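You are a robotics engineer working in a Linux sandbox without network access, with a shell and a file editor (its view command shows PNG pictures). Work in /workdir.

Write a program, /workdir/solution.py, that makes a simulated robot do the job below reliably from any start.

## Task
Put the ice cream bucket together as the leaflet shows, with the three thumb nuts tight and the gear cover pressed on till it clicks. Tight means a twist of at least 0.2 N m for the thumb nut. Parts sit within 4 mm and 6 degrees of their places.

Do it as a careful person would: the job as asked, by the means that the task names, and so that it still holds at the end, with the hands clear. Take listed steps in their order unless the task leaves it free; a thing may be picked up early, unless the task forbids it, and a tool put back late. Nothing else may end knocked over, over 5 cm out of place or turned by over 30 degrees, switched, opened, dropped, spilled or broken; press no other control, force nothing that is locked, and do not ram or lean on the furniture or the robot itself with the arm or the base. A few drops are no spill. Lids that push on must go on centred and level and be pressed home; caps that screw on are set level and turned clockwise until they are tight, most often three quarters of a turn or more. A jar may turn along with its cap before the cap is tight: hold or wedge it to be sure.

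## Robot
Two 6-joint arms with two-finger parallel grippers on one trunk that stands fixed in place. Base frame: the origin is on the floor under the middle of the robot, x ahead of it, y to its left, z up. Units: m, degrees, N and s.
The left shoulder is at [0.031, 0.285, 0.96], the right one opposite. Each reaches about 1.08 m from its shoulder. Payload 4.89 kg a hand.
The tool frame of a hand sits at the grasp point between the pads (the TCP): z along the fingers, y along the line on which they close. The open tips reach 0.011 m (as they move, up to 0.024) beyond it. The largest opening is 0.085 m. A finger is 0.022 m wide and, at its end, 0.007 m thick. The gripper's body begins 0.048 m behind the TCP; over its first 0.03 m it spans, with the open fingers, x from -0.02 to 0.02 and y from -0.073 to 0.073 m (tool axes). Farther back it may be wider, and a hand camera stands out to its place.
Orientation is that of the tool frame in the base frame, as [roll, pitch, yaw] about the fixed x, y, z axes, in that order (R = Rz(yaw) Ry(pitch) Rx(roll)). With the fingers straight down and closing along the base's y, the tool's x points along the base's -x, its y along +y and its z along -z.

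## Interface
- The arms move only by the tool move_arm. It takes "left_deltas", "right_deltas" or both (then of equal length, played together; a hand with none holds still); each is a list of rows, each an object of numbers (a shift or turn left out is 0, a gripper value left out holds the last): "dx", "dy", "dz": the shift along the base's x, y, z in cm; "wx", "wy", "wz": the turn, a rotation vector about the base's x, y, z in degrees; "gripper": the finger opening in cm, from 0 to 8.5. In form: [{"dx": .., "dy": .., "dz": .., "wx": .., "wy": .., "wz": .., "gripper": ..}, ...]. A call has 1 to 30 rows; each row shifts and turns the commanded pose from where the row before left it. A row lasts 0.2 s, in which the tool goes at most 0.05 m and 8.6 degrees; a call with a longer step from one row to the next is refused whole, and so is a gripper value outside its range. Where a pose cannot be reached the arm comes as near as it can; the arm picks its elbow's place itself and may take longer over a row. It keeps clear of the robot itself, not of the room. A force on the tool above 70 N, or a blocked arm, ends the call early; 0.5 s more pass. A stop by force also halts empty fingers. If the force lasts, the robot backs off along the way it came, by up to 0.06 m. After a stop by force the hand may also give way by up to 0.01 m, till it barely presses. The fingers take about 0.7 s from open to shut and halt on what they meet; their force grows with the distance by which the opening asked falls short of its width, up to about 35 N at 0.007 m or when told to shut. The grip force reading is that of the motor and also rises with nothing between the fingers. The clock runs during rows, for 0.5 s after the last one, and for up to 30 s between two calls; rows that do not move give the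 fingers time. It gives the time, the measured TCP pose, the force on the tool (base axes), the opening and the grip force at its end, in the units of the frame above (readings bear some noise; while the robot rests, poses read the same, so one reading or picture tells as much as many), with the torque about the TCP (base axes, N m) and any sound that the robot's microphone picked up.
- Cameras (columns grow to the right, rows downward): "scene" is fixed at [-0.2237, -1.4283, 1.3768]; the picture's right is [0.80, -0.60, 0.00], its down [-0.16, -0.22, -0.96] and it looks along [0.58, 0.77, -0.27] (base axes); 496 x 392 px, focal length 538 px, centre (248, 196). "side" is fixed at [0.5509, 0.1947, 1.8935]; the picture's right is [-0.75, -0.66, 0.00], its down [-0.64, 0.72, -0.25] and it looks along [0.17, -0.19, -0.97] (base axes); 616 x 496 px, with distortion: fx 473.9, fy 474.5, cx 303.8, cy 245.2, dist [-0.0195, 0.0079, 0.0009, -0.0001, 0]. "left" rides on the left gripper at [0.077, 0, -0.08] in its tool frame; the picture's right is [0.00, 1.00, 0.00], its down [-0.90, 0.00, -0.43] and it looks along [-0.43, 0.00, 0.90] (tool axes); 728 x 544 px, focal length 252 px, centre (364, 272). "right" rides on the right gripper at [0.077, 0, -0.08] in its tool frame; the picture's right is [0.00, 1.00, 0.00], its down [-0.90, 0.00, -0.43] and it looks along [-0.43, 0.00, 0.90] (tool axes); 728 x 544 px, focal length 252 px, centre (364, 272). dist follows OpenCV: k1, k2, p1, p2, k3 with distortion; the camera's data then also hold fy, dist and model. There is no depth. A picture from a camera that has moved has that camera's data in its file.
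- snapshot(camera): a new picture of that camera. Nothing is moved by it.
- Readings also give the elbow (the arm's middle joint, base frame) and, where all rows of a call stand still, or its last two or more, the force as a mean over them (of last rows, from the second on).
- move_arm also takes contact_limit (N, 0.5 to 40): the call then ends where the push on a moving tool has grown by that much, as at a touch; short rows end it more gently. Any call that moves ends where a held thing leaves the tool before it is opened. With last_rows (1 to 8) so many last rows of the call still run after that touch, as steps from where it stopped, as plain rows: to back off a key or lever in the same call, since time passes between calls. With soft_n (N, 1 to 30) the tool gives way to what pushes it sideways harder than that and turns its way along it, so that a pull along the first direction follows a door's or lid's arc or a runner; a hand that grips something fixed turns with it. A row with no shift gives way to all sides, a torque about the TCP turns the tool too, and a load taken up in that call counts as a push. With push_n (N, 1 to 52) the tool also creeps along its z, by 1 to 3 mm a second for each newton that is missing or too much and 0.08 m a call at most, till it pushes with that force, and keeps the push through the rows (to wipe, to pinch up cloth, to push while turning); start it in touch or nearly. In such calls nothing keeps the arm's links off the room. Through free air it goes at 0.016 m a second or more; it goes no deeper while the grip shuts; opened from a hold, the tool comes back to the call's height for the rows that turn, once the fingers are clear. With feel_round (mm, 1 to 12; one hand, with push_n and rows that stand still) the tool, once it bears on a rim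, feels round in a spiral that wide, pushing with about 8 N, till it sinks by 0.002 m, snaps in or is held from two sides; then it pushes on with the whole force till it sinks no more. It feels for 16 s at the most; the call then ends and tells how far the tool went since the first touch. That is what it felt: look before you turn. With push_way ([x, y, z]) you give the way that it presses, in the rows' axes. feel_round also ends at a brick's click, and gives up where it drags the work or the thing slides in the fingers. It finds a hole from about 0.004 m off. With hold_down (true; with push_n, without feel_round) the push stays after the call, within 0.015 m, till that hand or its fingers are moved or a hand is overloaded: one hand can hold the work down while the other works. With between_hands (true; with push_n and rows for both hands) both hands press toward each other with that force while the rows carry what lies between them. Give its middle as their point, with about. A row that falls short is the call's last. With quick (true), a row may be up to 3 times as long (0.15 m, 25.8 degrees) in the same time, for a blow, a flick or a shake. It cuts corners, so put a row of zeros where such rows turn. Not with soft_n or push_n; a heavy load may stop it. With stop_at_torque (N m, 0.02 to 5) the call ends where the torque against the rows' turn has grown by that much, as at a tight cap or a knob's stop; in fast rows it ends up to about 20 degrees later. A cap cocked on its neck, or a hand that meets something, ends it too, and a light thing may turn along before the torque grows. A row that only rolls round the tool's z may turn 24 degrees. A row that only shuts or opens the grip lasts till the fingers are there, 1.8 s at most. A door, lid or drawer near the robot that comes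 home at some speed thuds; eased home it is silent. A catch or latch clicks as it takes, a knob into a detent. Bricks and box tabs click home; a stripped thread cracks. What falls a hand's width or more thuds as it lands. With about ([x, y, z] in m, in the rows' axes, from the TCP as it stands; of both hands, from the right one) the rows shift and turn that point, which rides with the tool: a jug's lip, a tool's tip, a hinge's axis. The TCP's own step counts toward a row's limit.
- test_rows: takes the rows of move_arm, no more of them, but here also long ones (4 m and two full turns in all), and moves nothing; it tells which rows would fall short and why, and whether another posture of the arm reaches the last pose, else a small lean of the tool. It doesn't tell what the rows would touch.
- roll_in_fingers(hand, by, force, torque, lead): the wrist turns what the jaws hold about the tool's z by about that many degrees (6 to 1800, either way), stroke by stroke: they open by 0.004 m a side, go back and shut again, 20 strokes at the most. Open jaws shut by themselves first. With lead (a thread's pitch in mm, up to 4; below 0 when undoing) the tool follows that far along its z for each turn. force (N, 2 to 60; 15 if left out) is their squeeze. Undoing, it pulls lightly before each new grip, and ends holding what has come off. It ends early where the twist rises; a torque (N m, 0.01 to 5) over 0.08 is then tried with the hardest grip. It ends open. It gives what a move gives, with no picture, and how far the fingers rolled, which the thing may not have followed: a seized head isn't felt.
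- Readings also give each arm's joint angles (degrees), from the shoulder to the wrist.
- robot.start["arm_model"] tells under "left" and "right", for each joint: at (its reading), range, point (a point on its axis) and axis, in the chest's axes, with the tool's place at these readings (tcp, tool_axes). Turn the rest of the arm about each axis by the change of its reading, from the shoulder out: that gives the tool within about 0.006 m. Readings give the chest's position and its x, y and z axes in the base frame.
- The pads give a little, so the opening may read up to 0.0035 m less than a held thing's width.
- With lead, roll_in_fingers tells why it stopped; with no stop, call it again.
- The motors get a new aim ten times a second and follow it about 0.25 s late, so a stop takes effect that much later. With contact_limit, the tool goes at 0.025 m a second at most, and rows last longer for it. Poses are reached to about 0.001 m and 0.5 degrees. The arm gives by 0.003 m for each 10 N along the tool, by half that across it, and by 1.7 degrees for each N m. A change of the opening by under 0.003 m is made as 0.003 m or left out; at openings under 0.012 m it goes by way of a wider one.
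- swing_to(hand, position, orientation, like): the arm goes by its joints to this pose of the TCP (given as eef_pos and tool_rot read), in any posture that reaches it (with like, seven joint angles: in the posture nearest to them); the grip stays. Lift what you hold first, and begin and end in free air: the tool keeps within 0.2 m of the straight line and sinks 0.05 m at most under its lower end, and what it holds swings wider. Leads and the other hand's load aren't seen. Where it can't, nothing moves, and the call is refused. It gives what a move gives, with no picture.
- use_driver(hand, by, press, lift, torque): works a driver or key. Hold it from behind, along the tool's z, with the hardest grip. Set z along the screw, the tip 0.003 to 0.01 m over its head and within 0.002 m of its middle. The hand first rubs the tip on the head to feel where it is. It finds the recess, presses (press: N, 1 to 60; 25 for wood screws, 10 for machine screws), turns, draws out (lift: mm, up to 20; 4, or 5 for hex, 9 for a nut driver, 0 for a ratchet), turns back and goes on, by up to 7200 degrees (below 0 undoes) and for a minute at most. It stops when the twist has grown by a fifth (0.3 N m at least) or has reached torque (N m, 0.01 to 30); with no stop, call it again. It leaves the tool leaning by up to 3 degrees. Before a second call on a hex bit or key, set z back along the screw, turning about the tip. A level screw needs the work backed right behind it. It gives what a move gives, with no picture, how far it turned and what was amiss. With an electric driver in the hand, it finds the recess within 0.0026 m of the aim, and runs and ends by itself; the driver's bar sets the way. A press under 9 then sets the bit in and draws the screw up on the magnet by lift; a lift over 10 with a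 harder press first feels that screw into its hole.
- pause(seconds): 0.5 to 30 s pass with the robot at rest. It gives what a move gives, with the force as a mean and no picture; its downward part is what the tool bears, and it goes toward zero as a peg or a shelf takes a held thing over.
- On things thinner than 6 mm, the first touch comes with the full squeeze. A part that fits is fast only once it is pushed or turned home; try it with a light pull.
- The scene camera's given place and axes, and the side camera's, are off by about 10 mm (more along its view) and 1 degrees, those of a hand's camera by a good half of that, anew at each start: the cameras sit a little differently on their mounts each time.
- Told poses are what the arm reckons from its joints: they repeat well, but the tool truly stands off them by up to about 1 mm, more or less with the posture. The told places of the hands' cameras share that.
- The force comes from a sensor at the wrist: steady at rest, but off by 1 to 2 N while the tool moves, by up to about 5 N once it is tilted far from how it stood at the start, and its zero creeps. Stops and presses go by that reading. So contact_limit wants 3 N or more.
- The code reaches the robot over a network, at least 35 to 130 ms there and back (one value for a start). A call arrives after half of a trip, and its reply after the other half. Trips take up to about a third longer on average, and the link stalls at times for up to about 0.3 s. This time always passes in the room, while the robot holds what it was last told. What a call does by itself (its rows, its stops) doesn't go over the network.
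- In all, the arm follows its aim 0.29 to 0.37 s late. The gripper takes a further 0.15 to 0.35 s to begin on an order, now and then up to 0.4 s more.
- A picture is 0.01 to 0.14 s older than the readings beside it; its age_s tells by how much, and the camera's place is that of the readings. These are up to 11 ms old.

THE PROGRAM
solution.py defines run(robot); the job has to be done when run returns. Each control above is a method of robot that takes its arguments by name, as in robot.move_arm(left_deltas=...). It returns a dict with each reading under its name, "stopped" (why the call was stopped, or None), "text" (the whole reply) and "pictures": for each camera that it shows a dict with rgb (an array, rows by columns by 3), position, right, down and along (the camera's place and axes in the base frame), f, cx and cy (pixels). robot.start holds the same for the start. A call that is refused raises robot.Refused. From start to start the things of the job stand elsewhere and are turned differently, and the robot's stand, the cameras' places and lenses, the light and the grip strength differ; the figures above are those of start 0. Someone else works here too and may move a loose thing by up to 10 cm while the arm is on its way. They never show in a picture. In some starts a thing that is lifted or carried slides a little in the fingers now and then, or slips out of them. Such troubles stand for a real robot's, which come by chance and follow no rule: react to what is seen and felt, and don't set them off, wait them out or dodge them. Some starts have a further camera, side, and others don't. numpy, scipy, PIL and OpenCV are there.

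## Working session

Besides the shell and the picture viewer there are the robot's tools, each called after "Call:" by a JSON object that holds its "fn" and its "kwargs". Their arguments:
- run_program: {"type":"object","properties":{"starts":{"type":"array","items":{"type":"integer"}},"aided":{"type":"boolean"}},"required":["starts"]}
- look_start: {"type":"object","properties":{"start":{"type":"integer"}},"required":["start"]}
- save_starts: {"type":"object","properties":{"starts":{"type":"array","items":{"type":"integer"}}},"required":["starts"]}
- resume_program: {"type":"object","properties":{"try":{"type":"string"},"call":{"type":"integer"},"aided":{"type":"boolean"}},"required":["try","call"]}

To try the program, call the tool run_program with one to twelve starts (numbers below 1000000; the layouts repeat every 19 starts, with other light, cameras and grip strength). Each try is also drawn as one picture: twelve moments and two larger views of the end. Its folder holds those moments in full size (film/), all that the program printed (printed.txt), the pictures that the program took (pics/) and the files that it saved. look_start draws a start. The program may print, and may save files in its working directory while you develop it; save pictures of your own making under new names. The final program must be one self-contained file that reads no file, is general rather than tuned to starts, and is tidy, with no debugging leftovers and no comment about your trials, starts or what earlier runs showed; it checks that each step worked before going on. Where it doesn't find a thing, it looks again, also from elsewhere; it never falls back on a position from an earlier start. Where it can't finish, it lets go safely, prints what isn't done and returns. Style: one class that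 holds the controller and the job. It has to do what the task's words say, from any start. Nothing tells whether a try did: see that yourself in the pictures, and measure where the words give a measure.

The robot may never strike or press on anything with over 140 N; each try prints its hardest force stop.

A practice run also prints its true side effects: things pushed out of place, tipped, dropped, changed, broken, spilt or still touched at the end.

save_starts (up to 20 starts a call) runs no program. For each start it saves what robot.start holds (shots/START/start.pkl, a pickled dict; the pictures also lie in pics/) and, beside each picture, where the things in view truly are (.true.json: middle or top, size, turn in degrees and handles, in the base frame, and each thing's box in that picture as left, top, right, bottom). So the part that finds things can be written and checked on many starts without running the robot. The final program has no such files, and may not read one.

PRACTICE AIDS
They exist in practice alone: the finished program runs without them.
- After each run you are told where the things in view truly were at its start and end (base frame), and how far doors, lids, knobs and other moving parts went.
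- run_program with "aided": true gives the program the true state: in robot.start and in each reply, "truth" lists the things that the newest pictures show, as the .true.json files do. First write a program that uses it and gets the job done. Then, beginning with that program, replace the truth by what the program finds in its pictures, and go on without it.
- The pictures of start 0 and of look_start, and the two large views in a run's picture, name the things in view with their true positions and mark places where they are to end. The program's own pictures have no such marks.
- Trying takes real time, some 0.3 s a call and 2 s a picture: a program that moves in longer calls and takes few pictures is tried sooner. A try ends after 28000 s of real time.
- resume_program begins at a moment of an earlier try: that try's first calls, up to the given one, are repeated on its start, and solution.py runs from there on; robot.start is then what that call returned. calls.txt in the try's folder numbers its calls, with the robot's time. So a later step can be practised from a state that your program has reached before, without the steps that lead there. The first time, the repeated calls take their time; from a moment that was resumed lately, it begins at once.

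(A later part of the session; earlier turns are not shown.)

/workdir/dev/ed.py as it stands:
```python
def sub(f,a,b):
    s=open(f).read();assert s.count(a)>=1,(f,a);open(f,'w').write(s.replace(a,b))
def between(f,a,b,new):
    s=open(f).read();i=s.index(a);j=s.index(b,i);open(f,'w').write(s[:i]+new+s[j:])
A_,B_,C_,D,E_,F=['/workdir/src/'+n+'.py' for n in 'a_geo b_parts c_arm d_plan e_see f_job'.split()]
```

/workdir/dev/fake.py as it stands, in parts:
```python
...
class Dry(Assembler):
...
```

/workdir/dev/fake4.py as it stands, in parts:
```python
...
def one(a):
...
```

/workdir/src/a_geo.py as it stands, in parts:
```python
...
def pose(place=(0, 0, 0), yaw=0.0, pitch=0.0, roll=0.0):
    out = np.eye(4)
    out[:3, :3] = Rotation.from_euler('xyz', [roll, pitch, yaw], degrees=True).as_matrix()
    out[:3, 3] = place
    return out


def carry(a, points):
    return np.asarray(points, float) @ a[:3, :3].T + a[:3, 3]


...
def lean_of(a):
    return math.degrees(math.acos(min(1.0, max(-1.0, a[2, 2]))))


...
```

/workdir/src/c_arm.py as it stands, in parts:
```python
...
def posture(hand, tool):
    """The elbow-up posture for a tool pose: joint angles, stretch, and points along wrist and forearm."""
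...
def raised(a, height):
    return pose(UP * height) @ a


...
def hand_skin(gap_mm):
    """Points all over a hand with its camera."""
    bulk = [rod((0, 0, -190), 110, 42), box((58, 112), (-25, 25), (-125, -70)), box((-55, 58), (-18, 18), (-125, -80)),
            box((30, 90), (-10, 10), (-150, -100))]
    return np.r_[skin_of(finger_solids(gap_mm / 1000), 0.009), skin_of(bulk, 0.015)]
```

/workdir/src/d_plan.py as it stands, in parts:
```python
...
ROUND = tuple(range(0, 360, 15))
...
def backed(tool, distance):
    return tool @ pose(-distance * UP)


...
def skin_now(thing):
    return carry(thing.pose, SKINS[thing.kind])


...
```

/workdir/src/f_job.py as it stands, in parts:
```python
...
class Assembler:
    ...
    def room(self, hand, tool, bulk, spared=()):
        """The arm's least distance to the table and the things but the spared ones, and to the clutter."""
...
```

```bash
cd /workdir; cat src/e_see.py
```

```text
# ---------------------------------------------------------------- pictures

MIX = np.array([[0.35, 0.35, 0.35], [1, -1, 0], [0.3, 0.3, -0.6]], np.float32)


def told_camera(picture):
    camera = pose(picture['position'])
    camera[:3, :3] = Rotation.from_matrix(np.c_[picture['right'], picture['down'], picture['along']]).as_matrix()
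    return camera


def make_view(picture, hand, gap, lens):
    """A hand camera's picture with the tool's pose; lens holds the camera's told and measured mount."""
    rgb = np.asarray(picture['rgb'], np.uint8)
    image = cv2.GaussianBlur(rgb.astype(np.float32) @ MIX.T, (0, 0), 0.6)
    return SimpleNamespace(hand=hand, tool=told_camera(picture) @ inverse(lens.told), gap=gap, lens=lens, rgb=rgb,
                           focal=picture['f'], centre=np.array([picture['cx'], picture['cy']]) - 0.5, clear=None,
                           image=image * np.float32(110 / np.percentile(image[::4, ::4, 0], 65)))


def camera_of(view):
    return view.tool @ view.lens.mount


def pixels(view, seen):
    """Where points given in the camera's frame show in the picture."""
    return seen[..., :2] / np.maximum(seen[..., 2:], 0.005) * view.focal + view.centre


def fill_hull(image, points, value):
    cv2.fillConvexPoly(image, cv2.convexHull(np.round(points).astype(np.int32)), value)


def blotted(mask, view, clouds, placing):
    """The mask without the hull of each cloud of points, placed so in the camera's frame."""
    mask = mask.copy()
    for seen in (carry(placing, points) for points in clouds):
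        if (seen[:, 2] > 0.01).any():
            fill_hull(mask, pixels(view, seen[seen[:, 2] > 0.01]), 0)
    return mask


def clear_of_hand(view):
    """A mask of the picture without its border and the hand's own fingers."""
    if view.clear is None:
        inner = np.pad(np.ones(np.array(view.rgb.shape[:2]) - 8, np.uint8), 4)
        fingers = [skin_of([solid], 0.012) for solid in finger_solids(view.gap)]
        view.clear = cv2.erode(blotted(inner, view, fingers, inverse(view.lens.mount)), np.ones((5, 5), np.uint8))
    return view.clear


def read_at(image, uv):
    """The image's values at the nearest pixels; the border stands for all that lies outside."""
    at = np.clip(uv + 0.5, 0, [image.shape[1] - 1, image.shape[0] - 1]).astype(int)
    return image[at[..., 1], at[..., 0]]


@lru_cache(maxsize=None)
def sharp_edges(kind, spacing):
    edges = np.concatenate([edges_of(solid, spacing) for solid in SOLIDS[kind]])
    return edges[distance_to(SOLIDS[kind], edges[:, 0] + 0.0004 * edges[:, 2]) > 0.00012]


def outline(view, kind, place, others=()):
    """Rows of (point, tangent), in a part's own frame, of the edges that the view shows of it."""
    camera = camera_of(view)
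    eye = carry(inverse(place), camera[:3, 3])
    distance = np.linalg.norm(eye - np.mean(BOUNDS[kind], axis=0))
    spacing = 0.0015 if distance < 0.13 else 0.003 if distance < 0.28 else 0.005
    flanks = np.concatenate([edges_of(solid, spacing, eye) for solid in SOLIDS[kind]])
    flanks = flanks[distance_to(SOLIDS[kind], flanks[:, 0] + 0.0004 * flanks[:, 2]) > 0.00012]
    edges = np.concatenate([sharp_edges(kind, spacing), flanks])
    if kind != 'pads':
        edges = edges[read_at(clear_of_hand(view), pixels(view, carry(inverse(camera) @ place, edges[:, 0]))) > 0]
    edges = edges[first_hit(SOLIDS[kind], eye, edges[:, 0] + 0.0004 * edges[:, 2] - eye)[0] > 1]
    for other in others:
        eye, hull = carry(inverse(other.pose), camera[:3, 3]), [HULLS[other.kind]]
        rays = carry(inverse(other.pose) @ place, edges[:, 0] + 0.0004 * edges[:, 2]) - eye
        if (first_hit(hull, eye, rays)[0] < 1).any() or distance_to(hull, eye[None])[0] < 0:
            edges = edges[first_hit(SOLIDS[other.kind], eye, rays)[0] > 0.995]
    return edges[:, :2]


def in_picture(view, edges, placing):
    """The edges' points in the camera's frame, their pixels and their normals in the picture."""
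    seen = carry(placing, edges[:, 0])
    uv = pixels(view, seen)
    along = unit(pixels(view, carry(placing, edges[:, 0] + 1e-4 * edges[:, 1])) - uv)
    return seen, uv, along[:, ::-1] * (1, -1)


def nearest_edge(view, uv, normals, width):
    """For each pixel, how far along its normal the likeliest edge within the width lies, and its strength."""
    steps = np.arange(-width - 1, width + 1.01, 0.5)
    lines = []
    for side in (-0.7, 0.7):
        at = ((uv + side * normals[:, ::-1] * (1, -1))[:, None] + steps[:, None] * normals[:, None]).astype(np.float32)
        lines.append(cv2.remap(view.image, at[..., 0], at[..., 1], cv2.INTER_CUBIC, borderMode=cv2.BORDER_REPLICATE))
    middle = (lines[0] + lines[1]) / 2
    across = np.linalg.norm(middle[:, 2:] - middle[:, :-2], axis=2)
    along = np.linalg.norm(lines[0] - lines[1], axis=2)[:, 2:-2] / 1.4
    peak, steps = across[:, 1:-1], steps[2:-2]
    merit = peak / (peak + 12) * np.exp(-(steps / width) ** 2)
    merit *= (peak >= across[:, :-2]) & (peak > across[:, 2:]) & (peak > 1.4 * along)
    row, best = np.arange(len(uv)), merit.argmax(1)
    before, top, after = (across[row, best + k] for k in range(3))
    return steps[best] + 0.25 * (before - after) / np.minimum(before - 2 * top + after, -1e-6), top * (merit.max(1) > 0)


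def pulls(view, edges, place, width):
    """How the picture's edges pull on a part's pose and on the camera's mount: slopes, offsets and weights."""
    camera = camera_of(view)
    seen, uv, normals = in_picture(view, edges, inverse(camera) @ place)
    offsets, strength = nearest_edge(view, uv, normals, width)
    weights = (strength > 3) * strength / (strength + 10) / (1 + (offsets / (0.35 * width)) ** 2) ** 2
    slope = np.c_[normals, -(normals * seen[:, :2]).sum(1) / seen[:, 2]] * view.focal / seen[:, 2:]
    points, slope = carry(camera, seen), slope @ camera[:3, :3].T
    on_part = np.c_[slope, np.cross(points - place[:3, 3], slope)]
    on_mount = -np.c_[slope @ view.tool[:3, :3], np.cross(points - camera[:3, 3], slope) @ view.tool[:3, :3]]
    return SimpleNamespace(on_part=on_part, on_mount=on_mount, offsets=offsets, weights=weights,
                           met=(strength > 5) & (abs(offsets) < 0.9))


def edge_tensor(image):
    """The direction (as a doubled angle) of the edge at each pixel, scaled by how sure an edge it is."""
    gx, gy = (cv2.Sobel(image, -1, k, 1 - k, scale=1 / 8) for k in (1, 0))
    a, b = (cv2.transform(product, np.ones((1, 3))) for product in (gx * gx - gy * gy, 2 * gx * gy))
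    square = cv2.magnitude(a, b) + 4
    share = 1 / (square + 5 * cv2.sqrt(square))
    return cv2.merge([a * share, b * share])


def edge_support(view, tensor, edges, placings):
    """For each placing of a part in the camera's frame, how well the picture's edges bear its outline out."""
    normals = in_picture(view, edges, placings[len(placings) // 2])[2]
    doubled = np.c_[normals[:, 0] ** 2 - normals[:, 1] ** 2, 2 * normals[:, 0] * normals[:, 1]]
    uv = pixels(view, edges[:, 0] @ placings[:, :3, :3].transpose(0, 2, 1) + placings[:, None, :3, 3])
    return (read_at(tensor, uv) * doubled).sum(2).mean(1)


def find_pads(views):
    """Shifts a camera's mount till the open pads show where the pictures have them."""
    lens, edges = views[0].lens, outline(views[0], 'pads', views[0].tool)[::3]
    tensor = cv2.GaussianBlur(sum(edge_tensor(view.image) for view in views), (0, 0), 1.0)
    for span, step in ((np.array([0.021, 0.018, 0.03]), 0.001), (np.full(3, 0.002), 0.0004)):
        shifts = grid_of(*[np.arange(-half, half + 1e-6, step) for half in span])
        support = []
        for some in np.array_split(shifts, 1 + len(shifts) // 4000):
            placings = np.tile(inverse(lens.mount), (len(some), 1, 1))
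            placings[:, :3, 3] -= some @ lens.mount[:3, :3]
            support.append(edge_support(views[0], tensor, edges, placings))
        lens.mount = pose(shifts[np.concatenate(support).argmax()]) @ lens.mount


# ---------------------------------------------------------------- fitting models to pictures

SIGHT = 0.52


class Thing:
    def __init__(self, kind, place):
        self.kind, self.pose = kind, place


def body(things, shift, twist, axes=np.eye(3)):
    """Things that move as one in a fit, with how far they may be expected to: mm and degrees, along the axes."""
    weights = np.zeros((6, 6))
    for first, slack in ((0, np.ones(3) * shift / 1000), (3, np.radians(np.ones(3) * twist))):
        weights[first:first + 3, first:first + 3] = axes @ np.diag(slack ** -2.0) @ axes.T
    return SimpleNamespace(things=things, weights=weights, before=things[0].pose.copy())


def standing(thing, shift=10):
    """The body of a thing that stands on the table."""
    if thing.kind == 'crank' or tumbled(thing):
        return body([thing], (shift, shift, 1.5), (3, 3, 10))
    return body([thing], (shift, shift, 0.1), (0.05, 0.05, 10 if thing.kind in TURNED else 0.01))


def sightings(views, thing, scene):
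    """The views that show a thing from near enough, each with its outline there."""
    others = [other for other in scene if other is not thing]
    middle, found = carry(thing.pose, np.mean(BOUNDS[thing.kind], axis=0)), []
    for view in views:
        seen = carry(inverse(camera_of(view)), middle)
        if seen[2] > 0.02 and np.linalg.norm(seen) < SIGHT:
            edges = outline(view, thing.kind, thing.pose, others)
            if len(edges) >= 8:
                found.append((view, edges))
    return found


def adjust(views, bodies, scene, widths, lenses=()):
    """Moves the bodies, and the mounts of the lenses, till the models' edges lie on the pictures' edges."""
    size = 6 * (len(bodies) + len(lenses))
    lens_at = {id(lens): 6 * (len(bodies) + k) for k, lens in enumerate(lenses)}
    terms = [(6 * k, group, thing, view, edges) for k, group in enumerate(bodies) for thing in group.things
             for view, edges in sightings(views, thing, scene)]
    terms += [(None, None, Thing('pads', view.tool), view, outline(view, 'pads', view.tool))
              for view in views if lenses and view.gap > WIDEST - 0.0005]
    for width in widths:
        normal, right = np.zeros((size, size)), np.zeros(size)
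        for first, group, thing, view, edges in terms:
            pull, slopes = pulls(view, edges, thing.pose, width), np.zeros((len(edges), size))
            if group:
                lever = thing.pose[:3, 3] - group.things[0].pose[:3, 3]
                slopes[:, first:first + 6] = pull.on_part
                slopes[:, first + 3:first + 6] += np.cross(lever, pull.on_part[:, :3])
            if id(view.lens) in lens_at:
                slopes[:, lens_at[id(view.lens)]:][:, :6] = pull.on_mount
            normal += slopes.T * pull.weights @ slopes
            right += slopes.T * pull.weights @ pull.offsets
        priors = [(group.weights, difference(group.before, group.things[0].pose)) for group in bodies]
        priors += [(np.diag(np.repeat([0.01, 0.005], 3) ** -2), difference(lens.told, lens.mount)) for lens in lenses]
        for k, (weights, way_back) in enumerate(priors):
            normal[6 * k:6 * k + 6, 6 * k:6 * k + 6] += weights
            right[6 * k:6 * k + 6] += weights @ way_back
        steps = np.linalg.solve(normal, right).reshape(-1, 6)
        for group, step in zip(bodies, steps):
            motion = nudged(group.things[0].pose, step) @ inverse(group.things[0].pose)
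            for thing in group.things:
                thing.pose = motion @ thing.pose
        for lens, step in zip(lenses, steps[len(bodies):]):
            lens.mount = nudged(lens.mount, step)


def agreement(views, thing, scene):
    """The share of a thing's outline that the pictures show an edge for, and how many points were tried."""
    met = [pulls(view, edges, thing.pose, 2).met for view, edges in sightings(views, thing, scene)]
    count = sum(map(len, met))
    return sum(map(np.sum, met)) / (count + 5), count


def refit(views, thing, scene, shift, twist, axes=np.eye(3)):
    """Fits a thing that is about where it was thought to be; gives its agreement."""
    group = body([thing], shift, twist, axes)
    for widths in ((5, 4, 3), (2, 2)):
        adjust(views, [group], scene, widths)
    return agreement(views, thing, scene)


def hunt(views, thing, scene, shift, twist, axes, pivot):
    """The best fit of a thing that may have shifted and turned about the pivot by that much, with its agreement."""
    seen = sightings(views, thing, scene)
    tensors = [cv2.GaussianBlur(edge_tensor(view.image), (0, 0), 2.0) for view, _ in seen]
    span = np.r_[np.ones(3) * shift / 1000, np.radians(np.ones(3) * twist)]
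    chance = np.random.default_rng(0)
    steps = chance.uniform(-1, 1, (4000, 6)) * span
    for narrowing in (0.2, 0.08, 0):
        places = np.tile(pose(-pivot) @ thing.pose, (len(steps), 1, 1))
        places[:, :3] = Rotation.from_rotvec(steps[:, 3:] @ axes.T).as_matrix() @ places[:, :3]
        places[:, :3, 3] += pivot + steps[:, :3] @ axes.T
        support = sum((edge_support(view, tensor, edges[::1 + len(edges) // 120], inverse(camera_of(view)) @ places)
                       for (view, edges), tensor in zip(seen, tensors)), np.zeros(len(places)))
        leaders = steps[np.argsort(-support)[:40]]
        steps = np.repeat(leaders, 50, axis=0) + chance.normal(size=(2000, 6)) * span * narrowing
    found = Thing(thing.kind, places[support.argmax()])
    others = [other for other in scene if other is not thing]
    share = refit(views, found, others, np.array(shift) / 3, np.array(twist) / 3, axes)[0]
    return found.pose, share


def turn_of(view, bucket, scene):
    """By how much the bucket's lugs show that it has turned; 0 unless that is plain."""
    yaws, edges = np.arange(-14, 14.1, 0.5), outline(view, 'lugs', bucket.pose, scene)
    if len(edges) < 25:
        return 0
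    placings = inverse(camera_of(view)) @ bucket.pose @ np.array([pose(yaw=yaw) for yaw in yaws])
    support = edge_support(view, cv2.GaussianBlur(edge_tensor(view.image), (0, 0), 1.0), edges, placings)
    return yaws[support.argmax()] * (support.max() > support[abs(yaws) < 1.1].max() + 0.07)


def slot_of(views, cover, scene):
    """The yaw, in the cover's frame, at which its wall looks unlike the band above; None if no slot shows."""
    normals = np.array([turn(UP, yaw)[:, 0] for yaw in range(360)])
    points = 0.035 * normals + np.array([0.038, 0.036, 0.029, 0.026, 0.023, 0.02])[:, None, None] * UP
    unlike, weight = np.zeros((2, 360))
    for view in views:
        eye = camera_of(view)[:3, 3]
        rays = carry(inverse(cover.pose), eye) - points[-1]
        uv = pixels(view, carry(inverse(camera_of(view)) @ cover.pose, points)).astype(np.float32)
        facing = (unit(rays * (1, 1, 0)) * normals).sum(1)
        shown = np.maximum(facing - 0.25, 0) * read_at(clear_of_hand(view), uv).min(0) / (rays ** 2).sum(1)
        for other in (other for other in scene if other is not cover):
            origin = carry(inverse(other.pose), eye)
            wall = carry(inverse(other.pose) @ cover.pose, points[2])
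            shown *= first_hit(SOLIDS[other.kind], origin, wall - origin)[0] > 1
        logs = np.log(cv2.remap(view.rgb, uv[..., 0], uv[..., 1], cv2.INTER_LINEAR) + 12.0)
        unlike += shown * np.clip(np.linalg.norm(logs[2:] - logs[:2].mean(0), axis=2) / 0.3 - 0.4, 0, 1).mean(0)
        weight += shown
    offsets = np.arange(-26, 27)
    around = (np.arange(360)[:, None] + offsets) % 360
    profile, known = (unlike / (weight + 1e-9))[around], (weight[around] > 2).all(1)
    flanks = np.maximum(profile[:, :7].mean(1), profile[:, -7:].mean(1))
    contrast = known * (profile[:, 10:-10].mean(1) - flanks)
    best = contrast.argmax()
    if contrast[best] < 0.5:
        return None
    gap = np.clip(2 * (profile[best] - flanks[best]) / contrast[best] - 0.3, 0, 1)
    return wrap(best + gap @ offsets / gap.sum())


# ---------------------------------------------------------------- finding things on the table

CELL = 0.0025
LAYER = 0.004
TURNED = dict(bucket=360, frame=360, dasher=180, rest=360, crank=360)
LOOKALIKE_YAWS = dict(bucket=(105, -105, 150, -150), rest=(180,))


def new_sweep(views, low, high, known=()):
    """An area, to be mapped from above at any height, from all that the views show beside the known things."""
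    size = tuple(int(n) for n in np.ceil((np.array(high) - low) / CELL))
    clouds = [carry(thing.pose, skin_of([solid], 0.012)) for thing in known for solid in SOLIDS[thing.kind]]
    return SimpleNamespace(views=views, clouds=clouds, corner=np.array(low, float), size=size, layers={})


def from_above(sweep, view, image, height, spread=1.6):
    """The image as a map of a level plane (rows along y), and how well the view shows each cell."""
    camera = inverse(camera_of(view))
    lens = np.array([[view.focal, 0, view.centre[0]], [0, view.focal, view.centre[1]], [0, 0, 1]])
    matrix = lens @ np.c_[camera[:3, :2] * CELL, carry(camera, (*sweep.corner, height))]
    unhidden = blotted(clear_of_hand(view), view, [points[points[:, 2] > height] for points in sweep.clouds], camera)
    mapped, clear = (cv2.warpPerspective(source, matrix, sweep.size, flags=cv2.INTER_LINEAR | cv2.WARP_INVERSE_MAP)
                     for source in (image, unhidden))
    eye = camera_of(view)[:3, 3]
    x, y = (np.arange(count, dtype=np.float32) for count in sweep.size)
    ahead = np.float32(matrix[2, 0]) * x + (np.float32(matrix[2, 1]) * y + np.float32(matrix[2, 2]))[:, None] > 0.02
    corner = np.float32(sweep.corner - eye[:2])
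    far = (x * CELL + corner[0]) ** 2 + (y[:, None] * CELL + corner[1]) ** 2
    steep = np.clip(1.4 - far / np.float32(spread * (eye[2] - height) ** 2 + 1e-6), 0, 1)
    return mapped, steep * (cv2.erode(clear, np.ones((3, 3), np.uint8)) & ahead)


def layer_of(sweep, level):
    """The edges that the views agree on at one height over the table."""
    if level not in sweep.layers:
        total, weight = np.zeros((*sweep.size[::-1], 2), np.float32), np.float32(0.4)
        for view in sweep.views:
            mapped, shown = from_above(sweep, view, view.image, TABLE + level * LAYER)
            total += edge_tensor(mapped) * shown[..., None]
            weight = weight + shown
        sweep.layers[level] = cv2.split(cv2.GaussianBlur(total / weight[..., None], (0, 0), 0.6))
    return sweep.layers[level]


def top_edges(kind, lying):
    """Rows of (point, tangent) of the edges that a part shows from above."""
    eye = carry(inverse(lying), 3 * UP)
    spacing = max(0.002, np.linalg.norm(np.subtract(*BOUNDS[kind])[:2]) / 35)
    edges = np.concatenate([edges_of(solid, spacing, where) for solid in SOLIDS[kind] for where in (None, eye)])
    outer = edges[:, 0] + 0.0004 * edges[:, 2]
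    edges = edges[(distance_to(SOLIDS[kind], outer) > 0.00012) & (first_hit(SOLIDS[kind], eye, outer - eye)[0] > 1)]
    edges = edges @ lying[:3, :3].T + np.outer((1, 0, 0), lying[:3, 3])
    edges = edges[(abs(edges[:, 1, 2]) < 0.7) & (edges[:, 2, 2] > -0.3)]
    return edges[::1 + len(edges) // 150, :2]


def likely_places(sweep, kind, lying, count, about_yaw):
    """The poses at which a part's top edges best fit the mapped ones, the best one first."""
    edges = top_edges(kind, lying)
    reach = np.hypot(*edges[:, 0, :2].T).max()
    span = 360 if 5 < lean_of(lying) < 175 else TURNED.get(kind, 1)
    yaws = np.arange(0, span, min(15, math.degrees(0.0055 / reach)))
    yaws = [yaw for yaw in yaws if about_yaw is None or abs(wrap(yaw - about_yaw)) < 45]
    layers = [layer_of(sweep, round(z / LAYER)) for z in edges[:, 0, 2]]
    (wide, high), rim = sweep.size, int(reach / CELL) + 2
    best, best_yaw = np.zeros((high, wide), np.float32), np.zeros((high, wide))
    for yaw in yaws:
        score = np.zeros((high + 2 * rim, wide + 2 * rim), np.float32)
        points, tangents = edges.transpose(1, 0, 2) @ turn(UP, yaw).T
        doubled = 2 * np.arctan2(tangents[:, 1], tangents[:, 0]) + np.pi
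        for (x, y), angle, (a, b) in zip(rim - np.round(points[:, :2] / CELL).astype(int), doubled, layers):
            score[y:y + high, x:x + wide] += cv2.addWeighted(a, math.cos(angle), b, math.sin(angle), 0)
        score = score[rim:-rim, rim:-rim] / len(edges)
        best_yaw[score > best] = yaw
        best = np.maximum(best, score)
    places = []
    for _ in range(count):
        y, x = np.unravel_index(best.argmax(), best.shape)
        places.append(pose((*(sweep.corner + CELL * np.array([x, y])), TABLE), best_yaw[y, x]) @ lying)
        cv2.circle(best, (int(x), int(y)), 6, 0, -1)
    return places


def overlap(thing, other, allowed=0.0):
    """Whether more than the allowed share of a thing lies inside the other, or most of it hugs the other."""
    depths = distance_to(SOLIDS[other.kind], carry(inverse(other.pose) @ thing.pose, SKINS[thing.kind]))
    return (depths < -0.003).mean() > allowed or np.median(depths) < 0.004


def search(sweep, kind, scene, count=1, least=0.45, about_yaw=None, any_way_up=False):
    """Up to so many things of a kind that the sweep's pictures show apart from the scene's things."""
    rated = []
    for lying in [UPRIGHT[kind]] + [CRANK_ON_REST] * (kind == 'crank') + LYING.get(kind, []) * any_way_up:
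        tried = [Thing(kind, place) for place in likely_places(sweep, kind, lying, count + 10, about_yaw)]
        if about_yaw is None:
            tried[1:1] = [Thing(kind, tried[0].pose @ pose(yaw=yaw)) for yaw in LOOKALIKE_YAWS.get(kind, ())]
        apart = (thing for thing in tried if not any(overlap(thing, other, 0.06 * any_way_up) for other in scene))
        for thing in islice(apart, count + 4):
            widths = (8, 6, 4, 3, 2, 2) if kind == 'can' or tumbled(thing) else (4, 3, 2, 2)
            adjust(sweep.views, [standing(thing)], scene, widths)
            share = agreement(sweep.views, thing, scene)[0]
            if share > least * (0.9 if kind in ('crank', 'rest') else 1):
                lugs = agreement(sweep.views, Thing('lugs', thing.pose), scene)[0] if kind == 'bucket' else 0
                rated.append((share + 3 * lugs, thing))
    found = []
    for _, thing in sorted(rated, key=itemgetter(0), reverse=True):
        if not any(overlap(thing, other) for other in found):
            found.append(thing)
    return found[:count]


def footprints(area, clouds):
    """A map that has 1 within the hull of each cloud of points, seen from above."""
    covered = np.zeros(area.size[::-1], np.uint8)
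    for points in clouds:
        if len(points):
            fill_hull(covered, (points[:, :2] - area.corner) / CELL, 1)
    return covered


def distances_from(covered):
    return CELL * cv2.distanceTransform(1 - covered, cv2.DIST_L2, 5)


def on_map(area, values, points):
    return read_at(values, (np.asarray(points)[..., :2] - area.corner) / CELL)


def map_table(sweep, scene):
    """Maps of the distance to the table's edge, and to whatever else than the scene's things stands on it."""
    feet = footprints(sweep, [skin_now(thing) for thing in scene])
    among = footprints(sweep, [np.array([thing.pose[:3, 3] for thing in scene])])
    between = among > cv2.dilate(feet, np.ones((25, 25)))
    bare, shown = np.zeros((2, *feet.shape))
    for hand in HANDS:
        maps = [from_above(sweep, view, cv2.blur(np.log(view.rgb + np.float32(8)), (3, 3)), TABLE, 6)
                for view in sweep.views if view.hand == hand]
        maps = [(logs[..., ::2] - logs[..., 1:2], weight > 0) for logs, weight in maps]
        hues = np.concatenate([hue[seen & between] for hue, seen in maps])
        usual = max(hues[::len(hues) // 100], key=lambda hue: (abs(hues[::20] - hue).max(1) < 0.05).sum())
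        bare += sum(seen & (np.linalg.norm(hue - usual, axis=2) < 0.12) for hue, seen in maps)
        shown += sum(seen for _, seen in maps)
    mostly = cv2.morphologyEx((bare > 0.5 * shown).astype(np.uint8), cv2.MORPH_OPEN, np.ones((5, 5)))
    border = max(cv2.findContours(mostly, cv2.RETR_EXTERNAL, cv2.CHAIN_APPROX_SIMPLE)[0], key=cv2.contourArea)
    top = footprints(sweep, [cv2.boxPoints(cv2.minAreaRect(border)) * CELL + sweep.corner])
    clutter = cv2.morphologyEx(top & (bare == 0) & (feet == 0), cv2.MORPH_OPEN, np.ones((13, 13)))
    return SimpleNamespace(corner=sweep.corner, size=sweep.size,
                           inside=distances_from(1 - top), apart=distances_from(clutter))
```

```bash
cd /workdir; cat src/b_parts.py src/d_plan.py; cat dev/fake.py dev/fake4.py
```

```text
# ---------------------------------------------------------------- the parts, each about the middle of its foot

STUDS = (75.0, 180.0, -75.0)
STUD_CIRCLE = 113.0


def forks(places, foot, seat):
    """Posts with a notch on top, for the crank's shaft."""
    solids = []
    for x in places:
        solids.append(box((x - 3.9, x + 3.9), (-10.9, 10.9), (foot, seat)))
        solids += [box((x - 3.9, x + 3.9), ys, (seat, seat + 13.5)) for ys in ((-10.9, -5.3), (5.3, 10.9))]
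    return solids


def part_solids():
    def hoop(z):
        radius = 88.3 + 11.9 * np.array([z, z + 13.2]) / 139.5
        return rod((0, 0, z), 13.2, radius, radius - 1)

    bucket = [rod((0, 0, 0), 139.5, (88.1, 100), (76.5, 88.7)), rod((0, 0, 0), 15, 80), hoop(16.2), hoop(98)]
    frame = [rod((0, 0, 0), 11, 37.1, 5.8), rod((0, 0, 11), 6.2, 31.6, 27.4),
             box((35, 114), (-10.6, 10.6), (0, 10))] + forks((46, 110.1), 10, 30.8)
    lugs = []
    for yaw in STUDS:
        lugs += [box((98.7, 124.7), (-12.8, 12.8), (145.4, 150.8), yaw),
                 rod((STUD_CIRCLE, 0, 150.8), 23.4, 2.6, yaw=yaw)]
        frame += [box((35, 106), (-9.7, 9.7), (0, 10), yaw), rod((STUD_CIRCLE, 0, 0), 11.1, 12, 3.6, yaw=yaw)]
    dasher = [rod((0, 0, 0), 160.1, 4.9), rod((0, 0, 160.1), 4.3, (4.9, 3))]
    dasher += [box((-43.7, 43.7), (-2.1, 2.1), (z, z + 11.7)) for z in (0, 87.6)]
    dasher += [box((-2.1, 2.1), (-43.7, 43.7), (z, z + 11.5)) for z in (0, 29.8, 59.8)]
    dasher += [box((34.1, 43.7), (-1.7, 1.7), (11.7, 87.6), yaw) for yaw in (0, 180)]
    crank = [rod((x, 0, z), length, radius, along='x') for x, z, length, radius in (
        (14.1, 0, 11.1, 13.4), (25.2, 0, 105.5, 3.8), (100.5, 0, 4.2, 7.3), (115.5, 0, 4.2, 7.3),
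        (135.7, -70, 20, (6.7, 9.7)), (155.7, -70, 28.3, 9.7), (184, -70, 7, (9.7, 6.5)))]
    return dict(
        bucket=bucket + lugs, lugs=lugs, frame=frame, dasher=dasher,
        crank=crank + [box((130.7, 135.7), (-6.3, 6.3), (-77.3, 6.8))],
        rest=[box((-50.8, 50.8), (-39.7, 39.7), (0, 14.5))] + forks((-25.1, 38.9), 14.5, 90),
        can=[rod((0, 0, 0), 114.3, 48.1, 45.2), rod((0, 0, 0), 3, 45.2)],
        lid=[rod((0, 0, 0), 12.1, 52.4, 5.6), rod((0, 0, 12.1), 16.1, 14.9, 5.6)],
        nut=[rod((0, 0, 4.8), 11.6, 13.5, 2.9), rod((0, 0, 0), 4.8, 7.7, 2.9)],
        gear=[rod((0, 0, 0), 6.6, 26.1, 4.9), rod((0, 0, 6.6), 14.5, 10.5, 4.9)],
        cover=[rod((0, 0, 0), 44.3, 35.7), rod((0, 0, 44.3), 19.1, 9)],
        pads=[box((-10.3, 11.4), ys, (-26, 11.1)) for ys in ((42.5, 49), (-49, -42.5))])


SOLIDS = part_solids()
SKINS = {kind: skin_of(solids, 0.007) for kind, solids in SOLIDS.items()}
BOUNDS = {kind: (skin.min(0), skin.max(0)) for kind, skin in SKINS.items()}
HULLS = {kind: box(*(1000 * np.array(bounds).T + (-1, 1))) for kind, bounds in BOUNDS.items()}


def resting(kind, turned):
    """The pose in which a part that is turned so lies on the plane z = 0, with its middle over the origin."""
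    turned = pose(-turned[:3, 3]) @ turned
    x, y, _ = carry(turned, np.mean(BOUNDS[kind], axis=0))
    return pose((-x, -y, -carry(turned, SKINS[kind])[:, 2].min())) @ turned


UPRIGHT = {kind: resting(kind, pose(pitch=-29 * (kind == 'crank'))) for kind in SOLIDS}
CRANK_ON_REST = pose((-0.1025, 0, 0.0942))
NUT_OVERTURNED = pose(UP * BOUNDS['nut'][1][2], pitch=180)
LYING = {kind: [resting(kind, turned) for turned in turns] for kind, turns in dict(
    can=[pose(pitch=90)],
    dasher=[pose(pitch=90) @ pose(yaw=yaw) for yaw in (45, -45)],
    lid=[pose(pitch=90)],
    nut=[pose(pitch=lean) for lean in (90, 180)],
    gear=[pose(pitch=lean) for lean in (90, 137, 180)],
    crank=[pose(roll=roll) for roll in (87, -87)],
    cover=[pose(pitch=lean) for lean in (90, 145)]).items()}


# ---------------------------------------------------------------- how each part is held, and where it belongs

TABLE = 0.74
CLUTTER_HEIGHT = 0.3
NUT_PITCH, NUT_TORQUE = 1.0, 0.35
ROUND = tuple(range(0, 360, 15))


def hold(width, opening, spots, height, leeway=0):
    """In mm.  spots: poses whose y is a closing line; height: that of the pads over a spot, or by leeway more."""
    return SimpleNamespace(width=width / 1000, opening=opening / 1000, release=min(WIDEST, (width + 14) / 1000),
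                           spots=spots, height=height / 1000, leeway=leeway / 1000)


def seating(host, height, gates, yaws=ROUND, proud=0.0, tilt=20):
    """In mm and degrees.  host: the part it is centred on; height: over the bucket's foot; gates: heights over the
    seat at which it is lined up; yaws: its turns on the host; proud: how far over the seat it first rests; tilt:
    the hand's most."""
    return SimpleNamespace(host=host, height=height / 1000, gates=np.array(gates) / 1000, yaws=yaws,
                           proud=proud / 1000, tilt=tilt)


def on_wall(radius):
    return [pose(yaw=yaw) @ pose((0, side * radius / 1000, 0)) for yaw in ROUND for side in (1, -1)]


CENTRED = [pose(yaw=yaw) for yaw in ROUND]
ON_SHAFT = [pose((x, 0, 0), yaw) for x in (0.078, 0.068, 0.088) for yaw in (0, 180)]
ON_CRANK_ARM = [pose((0.1332, 0, -0.035), yaw) for yaw in (90, 270)]
# On a part that stands upright the height is that of the pads' lowest corner, on a tumbled one that of their middle.
HOLDS = dict(
    bucket=hold(13, 30, on_wall(93.5), 121),
    can=hold(5, 26, on_wall(46.6), 90, leeway=8),
    dasher=hold(10, 36, CENTRED, 132),
    lid=hold(30, 52, CENTRED, 14.5),
    frame=hold(74, 85, [pose(yaw=yaw) for yaw in (48, 228, -48, 132)], 1.5),
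    nut=hold(26, 46, CENTRED, 5),
    gear=hold(21, 42, CENTRED, 11),
    crank=hold(8, 30, ON_SHAFT, -9),
    cover=hold(18, 40, CENTRED, 50))
TUMBLED_HOLDS = dict(
    can=hold(5, 26, on_wall(46.6), 102, leeway=6),
    dasher=hold(10, 36, CENTRED, 135),
    lid=hold(30, 52, CENTRED, 27),
    nut=hold(26, 44, CENTRED, 10.5),
    gear=hold(52, 70, CENTRED, 3.3),
    crank=hold(6, 26, ON_CRANK_ARM + [spot @ pose(roll=roll) for spot in ON_SHAFT for roll in (90, -90)], 0),
    cover=hold(71, 85, CENTRED, 28))
SEATS = dict(
    can=seating('bucket', 15.5, [130, 16]),
    dasher=seating('can', 19.5, [113], yaws=(0, 180)),
    lid=seating('can', 120.5, [66, 12]),
    frame=seating('bucket', 151.5, [35, 26], yaws=(0,)),
    nut=seating('bucket', 163.4, [14], proud=6, tilt=0),
    gear=seating('frame', 163.5, [24]),
    crank=seating('frame', 187, [19], yaws=(0,), tilt=30),
    cover=seating('frame', 163.5, [40, 9], yaws=(0,), proud=1.2, tilt=0))
STEPS = [('can', None), ('dasher', None), ('lid', None), ('frame', None), *[('nut', stud) for stud in STUDS],
         ('gear', None), ('crank', None), ('cover', None)]
SURVEY = [(0.60, 0.35, 1.12, 0, 0), (0.84, 0.42, 1.08, 0, 10), (0.84, 0.12, 1.08, -15, 15), (0.72, 0.02, 1.05, -20, 0),
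          (0.76, 0.18, 1.03, 80, 0), (0.76, 0.40, 1.03, -90, 10), (0.80, 0.25, 1.05, -150, 0)]
WORK_AREA = ((0.45, -0.8), (1.3, 0.8))


def clears(kind, grip, opening):
    return distance_to(SOLIDS[kind], carry(grip, hand_skin(round(opening * 1000)))).min() > 0.002


def grip_at(how, spot, height, tilt):
    return raised(spot, height) @ pose(pitch=180 + tilt) @ pose(UP * (0.008 - tip_reach(how.width)))


@lru_cache(maxsize=None)
def upright_grips(kind):
    how, grips = HOLDS[kind], []
    for tilt, spot in product(range(-60, 61, 10), how.spots):
        height = how.height + 0.008 * math.cos(math.radians(tilt)) + 0.011 * abs(math.sin(math.radians(tilt)))
        tried = (grip_at(how, spot, height + extra, tilt) for extra in sorted({0, how.leeway}))
        grips += islice(((grip, abs(tilt)) for grip in tried if clears(kind, grip, how.opening)), 1)
    return grips


def tumbled_grips(thing):
    """Grips that keep the fingers off the table and still get a good bite; the less of it, the dearer."""
    how, grips, tip = TUMBLED_HOLDS[thing.kind], [], tip_reach(TUMBLED_HOLDS[thing.kind].width)
    corners = grid_of((-0.011, 0.011), (-how.opening / 2 - 0.007, how.opening / 2 + 0.007), [tip])
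    pads = grid_of(np.arange(-0.01, 0.011, 0.002), (-how.width / 2, how.width / 2), tip - np.arange(0.001, 0.03, 0.002))
    for tilt, spot, extra in product(range(-170, 181, 10), how.spots, sorted({0, how.leeway})):
        tool = thing.pose @ grip_at(how, spot, how.height + extra, tilt)
        if tool[2, 2] < 0.01:
            grip = inverse(thing.pose) @ raised(tool, max(0, TABLE + 0.003 - carry(tool, corners)[:, 2].min()))
            touching = distance_to(SOLIDS[thing.kind], carry(grip, pads)) < 0.0012
            bite = min(touching[pads[:, 1] > 0].sum(), touching[pads[:, 1] < 0].sum())
            if bite >= 8 and clears(thing.kind, grip, how.opening):
                grips.append((grip, 300 / bite))
    return grips


def tumbled(thing):
    return lean_of(thing.pose) > 35


def ways_to_hold(thing):
    """How a thing is held, and the tool's poses in its frame that keep the open hand off it, with their costs."""
    if tumbled(thing):
        return TUMBLED_HOLDS[thing.kind], tumbled_grips(thing)
    grips = upright_grips(thing.kind)
    if thing.kind == 'cover':   # best held with the slot toward the camera
        grips = [(grip, price + min(30, 300 * (1 - math.cos(math.radians(yaw_of(grip)))))) for grip, price in grips]
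    return HOLDS[thing.kind], grips


def ways_to_set_down(thing, turns):
    """Lists of the poses, about the origin, in which a thing may be set down: first upright, then less and less so."""
    kind = thing.kind
    yield [pose(yaw=yaw_of(thing.pose) + yaw) @ UPRIGHT[kind] for yaw in turns]
    for lean in (40, 90) if lean_of(thing.pose) > 120 else ():
        yield [resting(kind, pose(yaw=yaw, pitch=lean) @ pose(yaw=spin)) for yaw in ROUND[::2] for spin in (0, 180)]
    if tumbled(thing):
        top_ahead = pose(yaw=-math.degrees(math.atan2(thing.pose[1, 2], thing.pose[0, 2]))) @ thing.pose
        yield [resting(kind, pose(yaw=yaw) @ top_ahead) for yaw in (150, 180, 210)]


def backed(tool, distance):
    return tool @ pose(-distance * UP)


def effort(hand, tool, rise):
    """What it costs the arm to be at a pose and to rise from there (infinite where it can't), and its wrist's roll."""
    low, high = posture(hand, tool), posture(hand, raised(tool, rise))
    if not (low.reached and high.reached and posture(hand, backed(tool, 0.05)).reached):
        return math.inf, 0
    cost = 20 * high.stretch + 400 * max(0, high.stretch - 0.79) + 0.03 * abs(low.angles[5]) + 15 * (1 + tool[2, 2])
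    return cost, low.angles[5]


def reaches(hand, point, spare=0.012):
    """Whether a hand gets to a point with its fingers straight down, with some reach to spare."""
    return posture(hand, pose(point) @ DOWN).stretch < FULL_STRETCH - spare


def seating_holds(kind, seat, rise):
    """Up to a dozen hands and grips that can lower a part from that height onto its seat, easy ones and hard ones."""
    rated = [(effort(hand, seat @ grip, rise)[0] + tilt, hand, grip)
             for hand in HANDS for grip, tilt in upright_grips(kind) if tilt <= SEATS[kind].tilt]
    holds = [(hand, grip) for cost, hand, grip in sorted(rated, key=itemgetter(0)) if cost < math.inf]
    return holds[::1 + len(holds) // 12]


def awkwardness(bucket, spare=0.012):
    """How much of a bucket at this pose is beyond one of the hands; infinite if a stud is beyond both."""
    over_studs = [carry(bucket @ pose(yaw=stud), (STUD_CIRCLE / 1000, 0, 0.235)) for stud in STUDS]
    able = [sum(reaches(hand, point, spare) for hand in HANDS) for point in over_studs]
    if not all(able):
        return math.inf
    return 6 - sum(able) + sum(2 for hand in HANDS if not reaches(hand, bucket[:3, 3] + 0.31 * UP))


def in_the_way(thing, track):
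    """Whether the bucket would come near a thing along a track, or stand too close to it at the end."""
    skin = skin_now(thing)[::4]
    distances = np.linalg.norm(skin[:, None, :2] - track[:, :2], axis=2)
    needed = np.minimum(np.where(skin[:, 2] > TABLE + 0.12, 0.145, 0.125), distances[:, 0] - 0.002)
    close = np.linalg.norm(middle_of(thing)[:2] - track[[0, -1], :2], axis=1)
    return bool((distances.min(1) < needed).any() or close[1] < min(0.16, close[0] - 0.002))


def skin_now(thing):
    return carry(thing.pose, SKINS[thing.kind])


def distance_from(thing, points):
    return distance_to(SOLIDS[thing.kind], carry(inverse(thing.pose), points)).min()


def top_of(thing):
    return carry(thing.pose, UP * BOUNDS[thing.kind][1][2])


def middle_of(thing):
    return carry(thing.pose, np.mean(BOUNDS[thing.kind], axis=0))
# planner-only dry run: a kinematic stand-in for the robot, true poses as the scene
import os,sys
exec(open('/workdir/dev/lib.py').read());exec(compile(open('/workdir/src/f_job.py').read(),'/workdir/src/f_job.py','exec'))
import re
def layout(s):
    th=true_things(s)
    if not any(t.kind=='rest' for t in th):
        c=[t for t in th if t.kind=='crank']
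        if c and c[0].raw['tilt']<5: th.append(Thing('rest',c[0].pose@pose((0.0713,0,-0.0942))))
    raw={t['name']:t for f in glob.glob(f'/workdir/shots/{s%19}/pics/*.true.json') for t in json.load(open(f))['things']}
    return th,raw
class Dry(Assembler):
    def __init__(self,s,table):
        self.things,raw=layout(s);self.table=table;self.built=[t for t in self.things if t.kind=='bucket'];self.hand='right';self.load=None;self.sounds=[];self.taken=None;self.failures=Counter()
        self.T={'left':pose((0.45,0.5,1.08))@DOWN,'right':pose((0.6,-0.3,1.08))@DOWN};self.G={'left':0.085,'right':0.085};self.rows=0;self.log=[]
    def tool(self,hand=None): return self.T[hand or self.hand]
    def gap(self): return self.G[self.hand]
    def take_stock(self): pass
    def follow(self,path,gap=None,**o):
        if gap is not None: self.G[self.hand]=gap
        self.rows+=len(path)+4
        for p in path:
            if not posture(self.hand,p).reached: self.log.append('UNREACH');break
        self.T[self.hand]=path[-1]
        if self.load: self.relocate(self.load.thing,self.tool()@self.load.pose)
        return True
    def take(self,plan):
        self.w=plan.how.width;self.log.append(f'{plan.thing.kind}:{plan.hand[0]}{180-lean_of(plan.thing.pose@plan.grip):.0f}');Assembler.take(self,plan)
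    def grip(self,gap): self.G[self.hand]=gap or self.w
    def call(self,c,**a):
        if a.get('push_n',0)>20: self.sounds.append('snap')
        return 'torque'
    def view(self): return None
    def look(self,t=None): pass
    def check(self,*a): pass
    def find_again(self,t): list(islice(self.views_round(middle_of(t),0.11),2))
    def find_slot(self,c):
        self.use(min(HANDS, key=lambda hand: posture(hand, raised(c.pose, 0.2) @ DOWN).stretch));self.log.append('(%d views)'%len(list(self.views_round(c.pose[:3,3],0.19))));return True
    def confirm(self,t,stud,proud=0):
        assert len(list(islice(self.views_round(t.pose[:3,3],0.1),2)))==2;t.pose=t.pose.copy();t.pose[2,3]=self.seat_of(t.kind,stud)[2,3]
    def set_down(self,p): self.log.append('>(%.2f %.2f)'%tuple(p[:2,3]));Assembler.set_down(self,p)
    def pull_bucket(self,sh): Assembler.pull_bucket(self,sh);self.log.append('pull(%.2f %.2f)->(%.2f %.2f)'%(*sh[:2],*self.built[0].pose[:2,3]))
def table_for(s):
    th,raw=layout(s);corner=np.array(WORK_AREA[0]);size=(340,640)
    def fill(P): return cv2.fillConvexPoly(np.zeros(size[::-1],np.uint8),cv2.convexHull(np.round((P[:,:2]-corner)/CELL).astype(np.int32)),1)
    return raw
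if __name__=='__main__' and sys.argv[0].endswith('fake.py'):
    if not os.path.exists('/tmp/tables.pkl'):
        p,V,L=pickle.load(open('/tmp/ba2.pkl','rb'));del V
        pickle.dump({s:map_table(new_sweep(survey_views(s,L[s]),*WORK_AREA),true_things(s)) for s in STARTS},open('/tmp/tables.pkl','wb'))
    TB=pickle.load(open('/tmp/tables.pkl','rb'));_p=print
    for s in map(int,sys.argv[1:]):
        D=Dry(s,TB[s]);t0=time.time();print=lambda *a:D.log.append('['+' '.join(map(str,a))+']') if 'fitted'not in str(a[0])[-7:] else None
        D.work();_p(s,f'{time.time()-t0:.0f}s rows {D.rows}',' '.join(D.log),flush=True)
# fuzz: bucket anywhere it may be left, one part anywhere on the table: fake4.py lo hi kinds
import sys;ARGS=sys.argv[1:];sys.argv=['x'];exec(open('/workdir/dev/fake.py').read())
from multiprocessing import Pool
TB=pickle.load(open('/tmp/tables.pkl','rb'));_p=print
def free(D,t,edge=0.02):
    return on_map(D.table,D.table.inside,skin_now(t)).min()>edge and on_map(D.table,D.table.apart,skin_now(t)).min()>0.02 and all(distance_to(SOLIDS[o.kind],carry(inverse(o.pose)@t.pose,SKINS[t.kind])).min()>0.01 and not overlap(t,o) for o in D.things if o is not t)
def one(a):
    global print
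    kind,seed=a;s=STARTS[seed%10];D=Dry(s,TB[s]);g=np.random.default_rng(seed+1000*len(kind));print=lambda *a:D.log.append('['+' '.join(map(str,a))[:45]+']')
    steps=[i for i,(k,_) in enumerate(STEPS) if k==kind];n=steps[g.integers(len(steps))];stud=STEPS[n][1];b=D.built[0]
    for k,st in STEPS[:n]:
        t=D.loose(k)[0];t.pose=D.seat_of(k,st);D.built.append(t)
    t=D.loose(kind)[0];keep=D.things;D.things=[o for o in keep if o not in D.built[1:] and o is not t]
    for _ in range(3000):
        D.relocate(b,pose((g.uniform(0.64,0.82),g.uniform(-0.18,0.18),TABLE),g.uniform(0,360)))
        if awkwardness(b.pose)<=3 and free(D,b,0) and on_map(D.table,D.table.apart,b.pose[:3,3])>0.19: break
    else: return f'{kind} {seed} skip'
    D.things=keep
    while True:
        t.pose=pose((g.uniform(0.6,1.1),g.uniform(-0.6,0.55),TABLE),g.uniform(0,360))@UPRIGHT[kind]
        if free(D,t): break
    D.log=['B(%.2f %.2f %.0f) @(%.2f %.2f %.0f)|'%(*b.pose[:2,3],yaw_of(b.pose),*middle_of(t)[:2],yaw_of(t.pose))];t0=time.time()
    try: D.install(kind,stud);ok='ok'
    except Impasse as e: ok='FAIL '+str(e)
    takes=sum(bool(re.match(r'\w+:[lr]\d',x)) for x in D.log)
    return f'{kind} {seed} {ok} takes={takes} {time.time()-t0:.0f}s '+' '.join(D.log)[:260]
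if __name__=='__main__':
    lo,hi=map(int,ARGS[:2])
    with Pool(2) as p:
        for r in p.imap(one,[(k,i) for k in ARGS[2:] for i in range(lo,hi)]): _p(r,flush=True)
```

```bash
cd /workdir; python - <<'E'
exec(open('dev/ed.py').read())
between(F,"            tool = thing.pose @ wished.grip\n","                with suppress(Impasse):","""            tool, bulk = thing.pose @ wished.grip, hand_skin(round(wished.how.opening * 1000))
            arm = np.r_[carry(tool, hand_skin(85)), posture(wished.hand, tool).balls[:5], skin_now(thing)]
            rooms = {other: min(self.room(wished.hand, near, bulk, set(self.things) - {other})[0]
                                for near in (tool, raised(tool, 0.04), backed(tool, 0.04))) for other in group}
            for other in sorted(group, key=rooms.get)[:1]:
""")
E
sed -n '/def shift_aside/,/out of reach/p' src/f_job.py; time python dev/fake4.py 0 6 crank
```

```text
    def shift_aside(self, thing, holds=(), keep_off=(), turns=ROUND):
        """Carries a loose thing to a free spot; if it can't be taken, moves a neighbour that hinders the hand."""
        plan = self.plan_shift(thing, holds, keep_off, turns)
        if plan:
            return self.shift(plan)
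        near = [other for other in self.loose() + self.built[:1] if other is not thing and other.kind != 'rest']
        near.sort(key=lambda other: distance_from(other, [middle_of(thing)]))
        for group in [[other] for other in near[:3]] + [near[:2], near[:3], near]:
            wished = self.plan_shift(thing, holds, keep_off, turns, group + self.built * (self.built[0] in group))
            if not wished:
                continue
            tool, bulk = thing.pose @ wished.grip, hand_skin(round(wished.how.opening * 1000))
            arm = np.r_[carry(tool, hand_skin(85)), posture(wished.hand, tool).balls[:5], skin_now(thing)]
            rooms = {other: min(self.room(wished.hand, near, bulk, set(self.things) - {other})[0]
                                for near in (tool, raised(tool, 0.04), backed(tool, 0.04))) for other in group}
            for other in sorted(group, key=rooms.get)[:1]:
                with suppress(Impasse):
                    if other.kind == 'bucket' and self.bring_bucket_near(thing, arm[::5]):
                        return
                plan = other.kind != 'bucket' and self.plan_shift(other, (), [*keep_off, arm, skin_now(other)])
                if plan:
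                    return self.shift(plan)
        raise Impasse(f'the {thing.kind} is out of reach')
crank 0 ok takes=1 1s B(0.77 0.10 1) @(0.84 0.32 -6)| crank:l29
crank 1 ok takes=1 2s B(0.74 0.10 -147) @(0.99 -0.25 44)| crank:r29
crank 2 FAIL the crank is out of reach takes=0 15s B(0.74 -0.05 -115) @(0.98 -0.11 -158)|
crank 3 ok takes=2 4s B(0.76 -0.09 -98) @(0.80 0.46 135)| crank:l29 >(0.69 0.45) crank:l49
crank 4 ok takes=1 1s B(0.74 0.10 67) @(0.91 0.19 -29)| crank:l1
crank 5 ok takes=1 1s B(0.76 0.05 -22) @(0.97 -0.20 -27)| crank:r39
real	0m16.299s
user	0m24.505s
sys	0m0.597s
```

```bash
cd /workdir; cat > /tmp/dbg.py <<'E'
import sys;sys.argv=['x','0','0']
src=open('/workdir/dev/fake4.py').read().split("if __name__")[0]
exec(src)
ps=Dry.plan_shift
def plan_shift(self,thing,holds=(),keep_off=(),turns=ROUND,spared=()):
    r=ps(self,thing,holds,keep_off,turns,spared);_p('plan_shift',thing.kind,[t.kind for t in spared],r and (r.hand,lean_of(thing.pose@r.grip)));
    if r and spared:
        tool=thing.pose@r.grip
        _p({o.kind:round(min(self.room(r.hand,n,hand_skin(30),set(self.things)-{o})[0] for n in (tool,raised(tool,0.04),backed(tool,0.04))),3) for o in spared})
    return r
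Dry.plan_shift=plan_shift
wp=Dry.workplace
def workplace(self,*a):
    try: r=wp(self,*a);_p('workplace',r[0][[0,-1]],[t.kind for t in r[1]]);return r
    except Impasse as e: _p('workplace',e);raise
Dry.workplace=workplace
_p(one(('crank',2)))
E
python /tmp/dbg.py
```

```text
plan_shift crank [] None
plan_shift crank ['bucket', 'bucket', 'can', 'dasher', 'lid', 'frame', 'nut', 'nut', 'nut', 'gear'] ('right', 149.0)
{'bucket': np.float64(0.006), 'can': 0.04, 'dasher': 0.04, 'lid': 0.04, 'frame': np.float64(0.007), 'nut': 0.04, 'gear': 0.04}
workplace [[ 0.74 -0.05  0.74]
 [ 0.74 -0.05  0.74]] []
plan_shift crank ['cover'] None
plan_shift crank ['bucket', 'cover', 'bucket', 'can', 'dasher', 'lid', 'frame', 'nut', 'nut', 'nut', 'gear'] ('right', 149.0)
{'bucket': np.float64(0.006), 'cover': 0.04, 'can': 0.04, 'dasher': 0.04, 'lid': 0.04, 'frame': np.float64(0.007), 'nut': 0.04, 'gear': 0.04}
workplace [[ 0.74 -0.05  0.74]
 [ 0.74 -0.05  0.74]] []
plan_shift crank ['bucket', 'cover', 'bucket', 'can', 'dasher', 'lid', 'frame', 'nut', 'nut', 'nut', 'gear'] ('right', 149.0)
{'bucket': np.float64(0.006), 'cover': 0.04, 'can': 0.04, 'dasher': 0.04, 'lid': 0.04, 'frame': np.float64(0.007), 'nut': 0.04, 'gear': 0.04}
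workplace [[ 0.74 -0.05  0.74]
 [ 0.74 -0.05  0.74]] []
plan_shift crank ['bucket', 'cover', 'bucket', 'can', 'dasher', 'lid', 'frame', 'nut', 'nut', 'nut', 'gear'] ('right', 149.0)
{'bucket': np.float64(0.006), 'cover': 0.04, 'can': 0.04, 'dasher': 0.04, 'lid': 0.04, 'frame': np.float64(0.007), 'nut': 0.04, 'gear': 0.04}
workplace [[ 0.74 -0.05  0.74]
 [ 0.74 -0.05  0.74]] []
crank 2 FAIL the crank is out of reach takes=0 15s B(0.74 -0.05 -115) @(0.98 -0.11 -158)|
```

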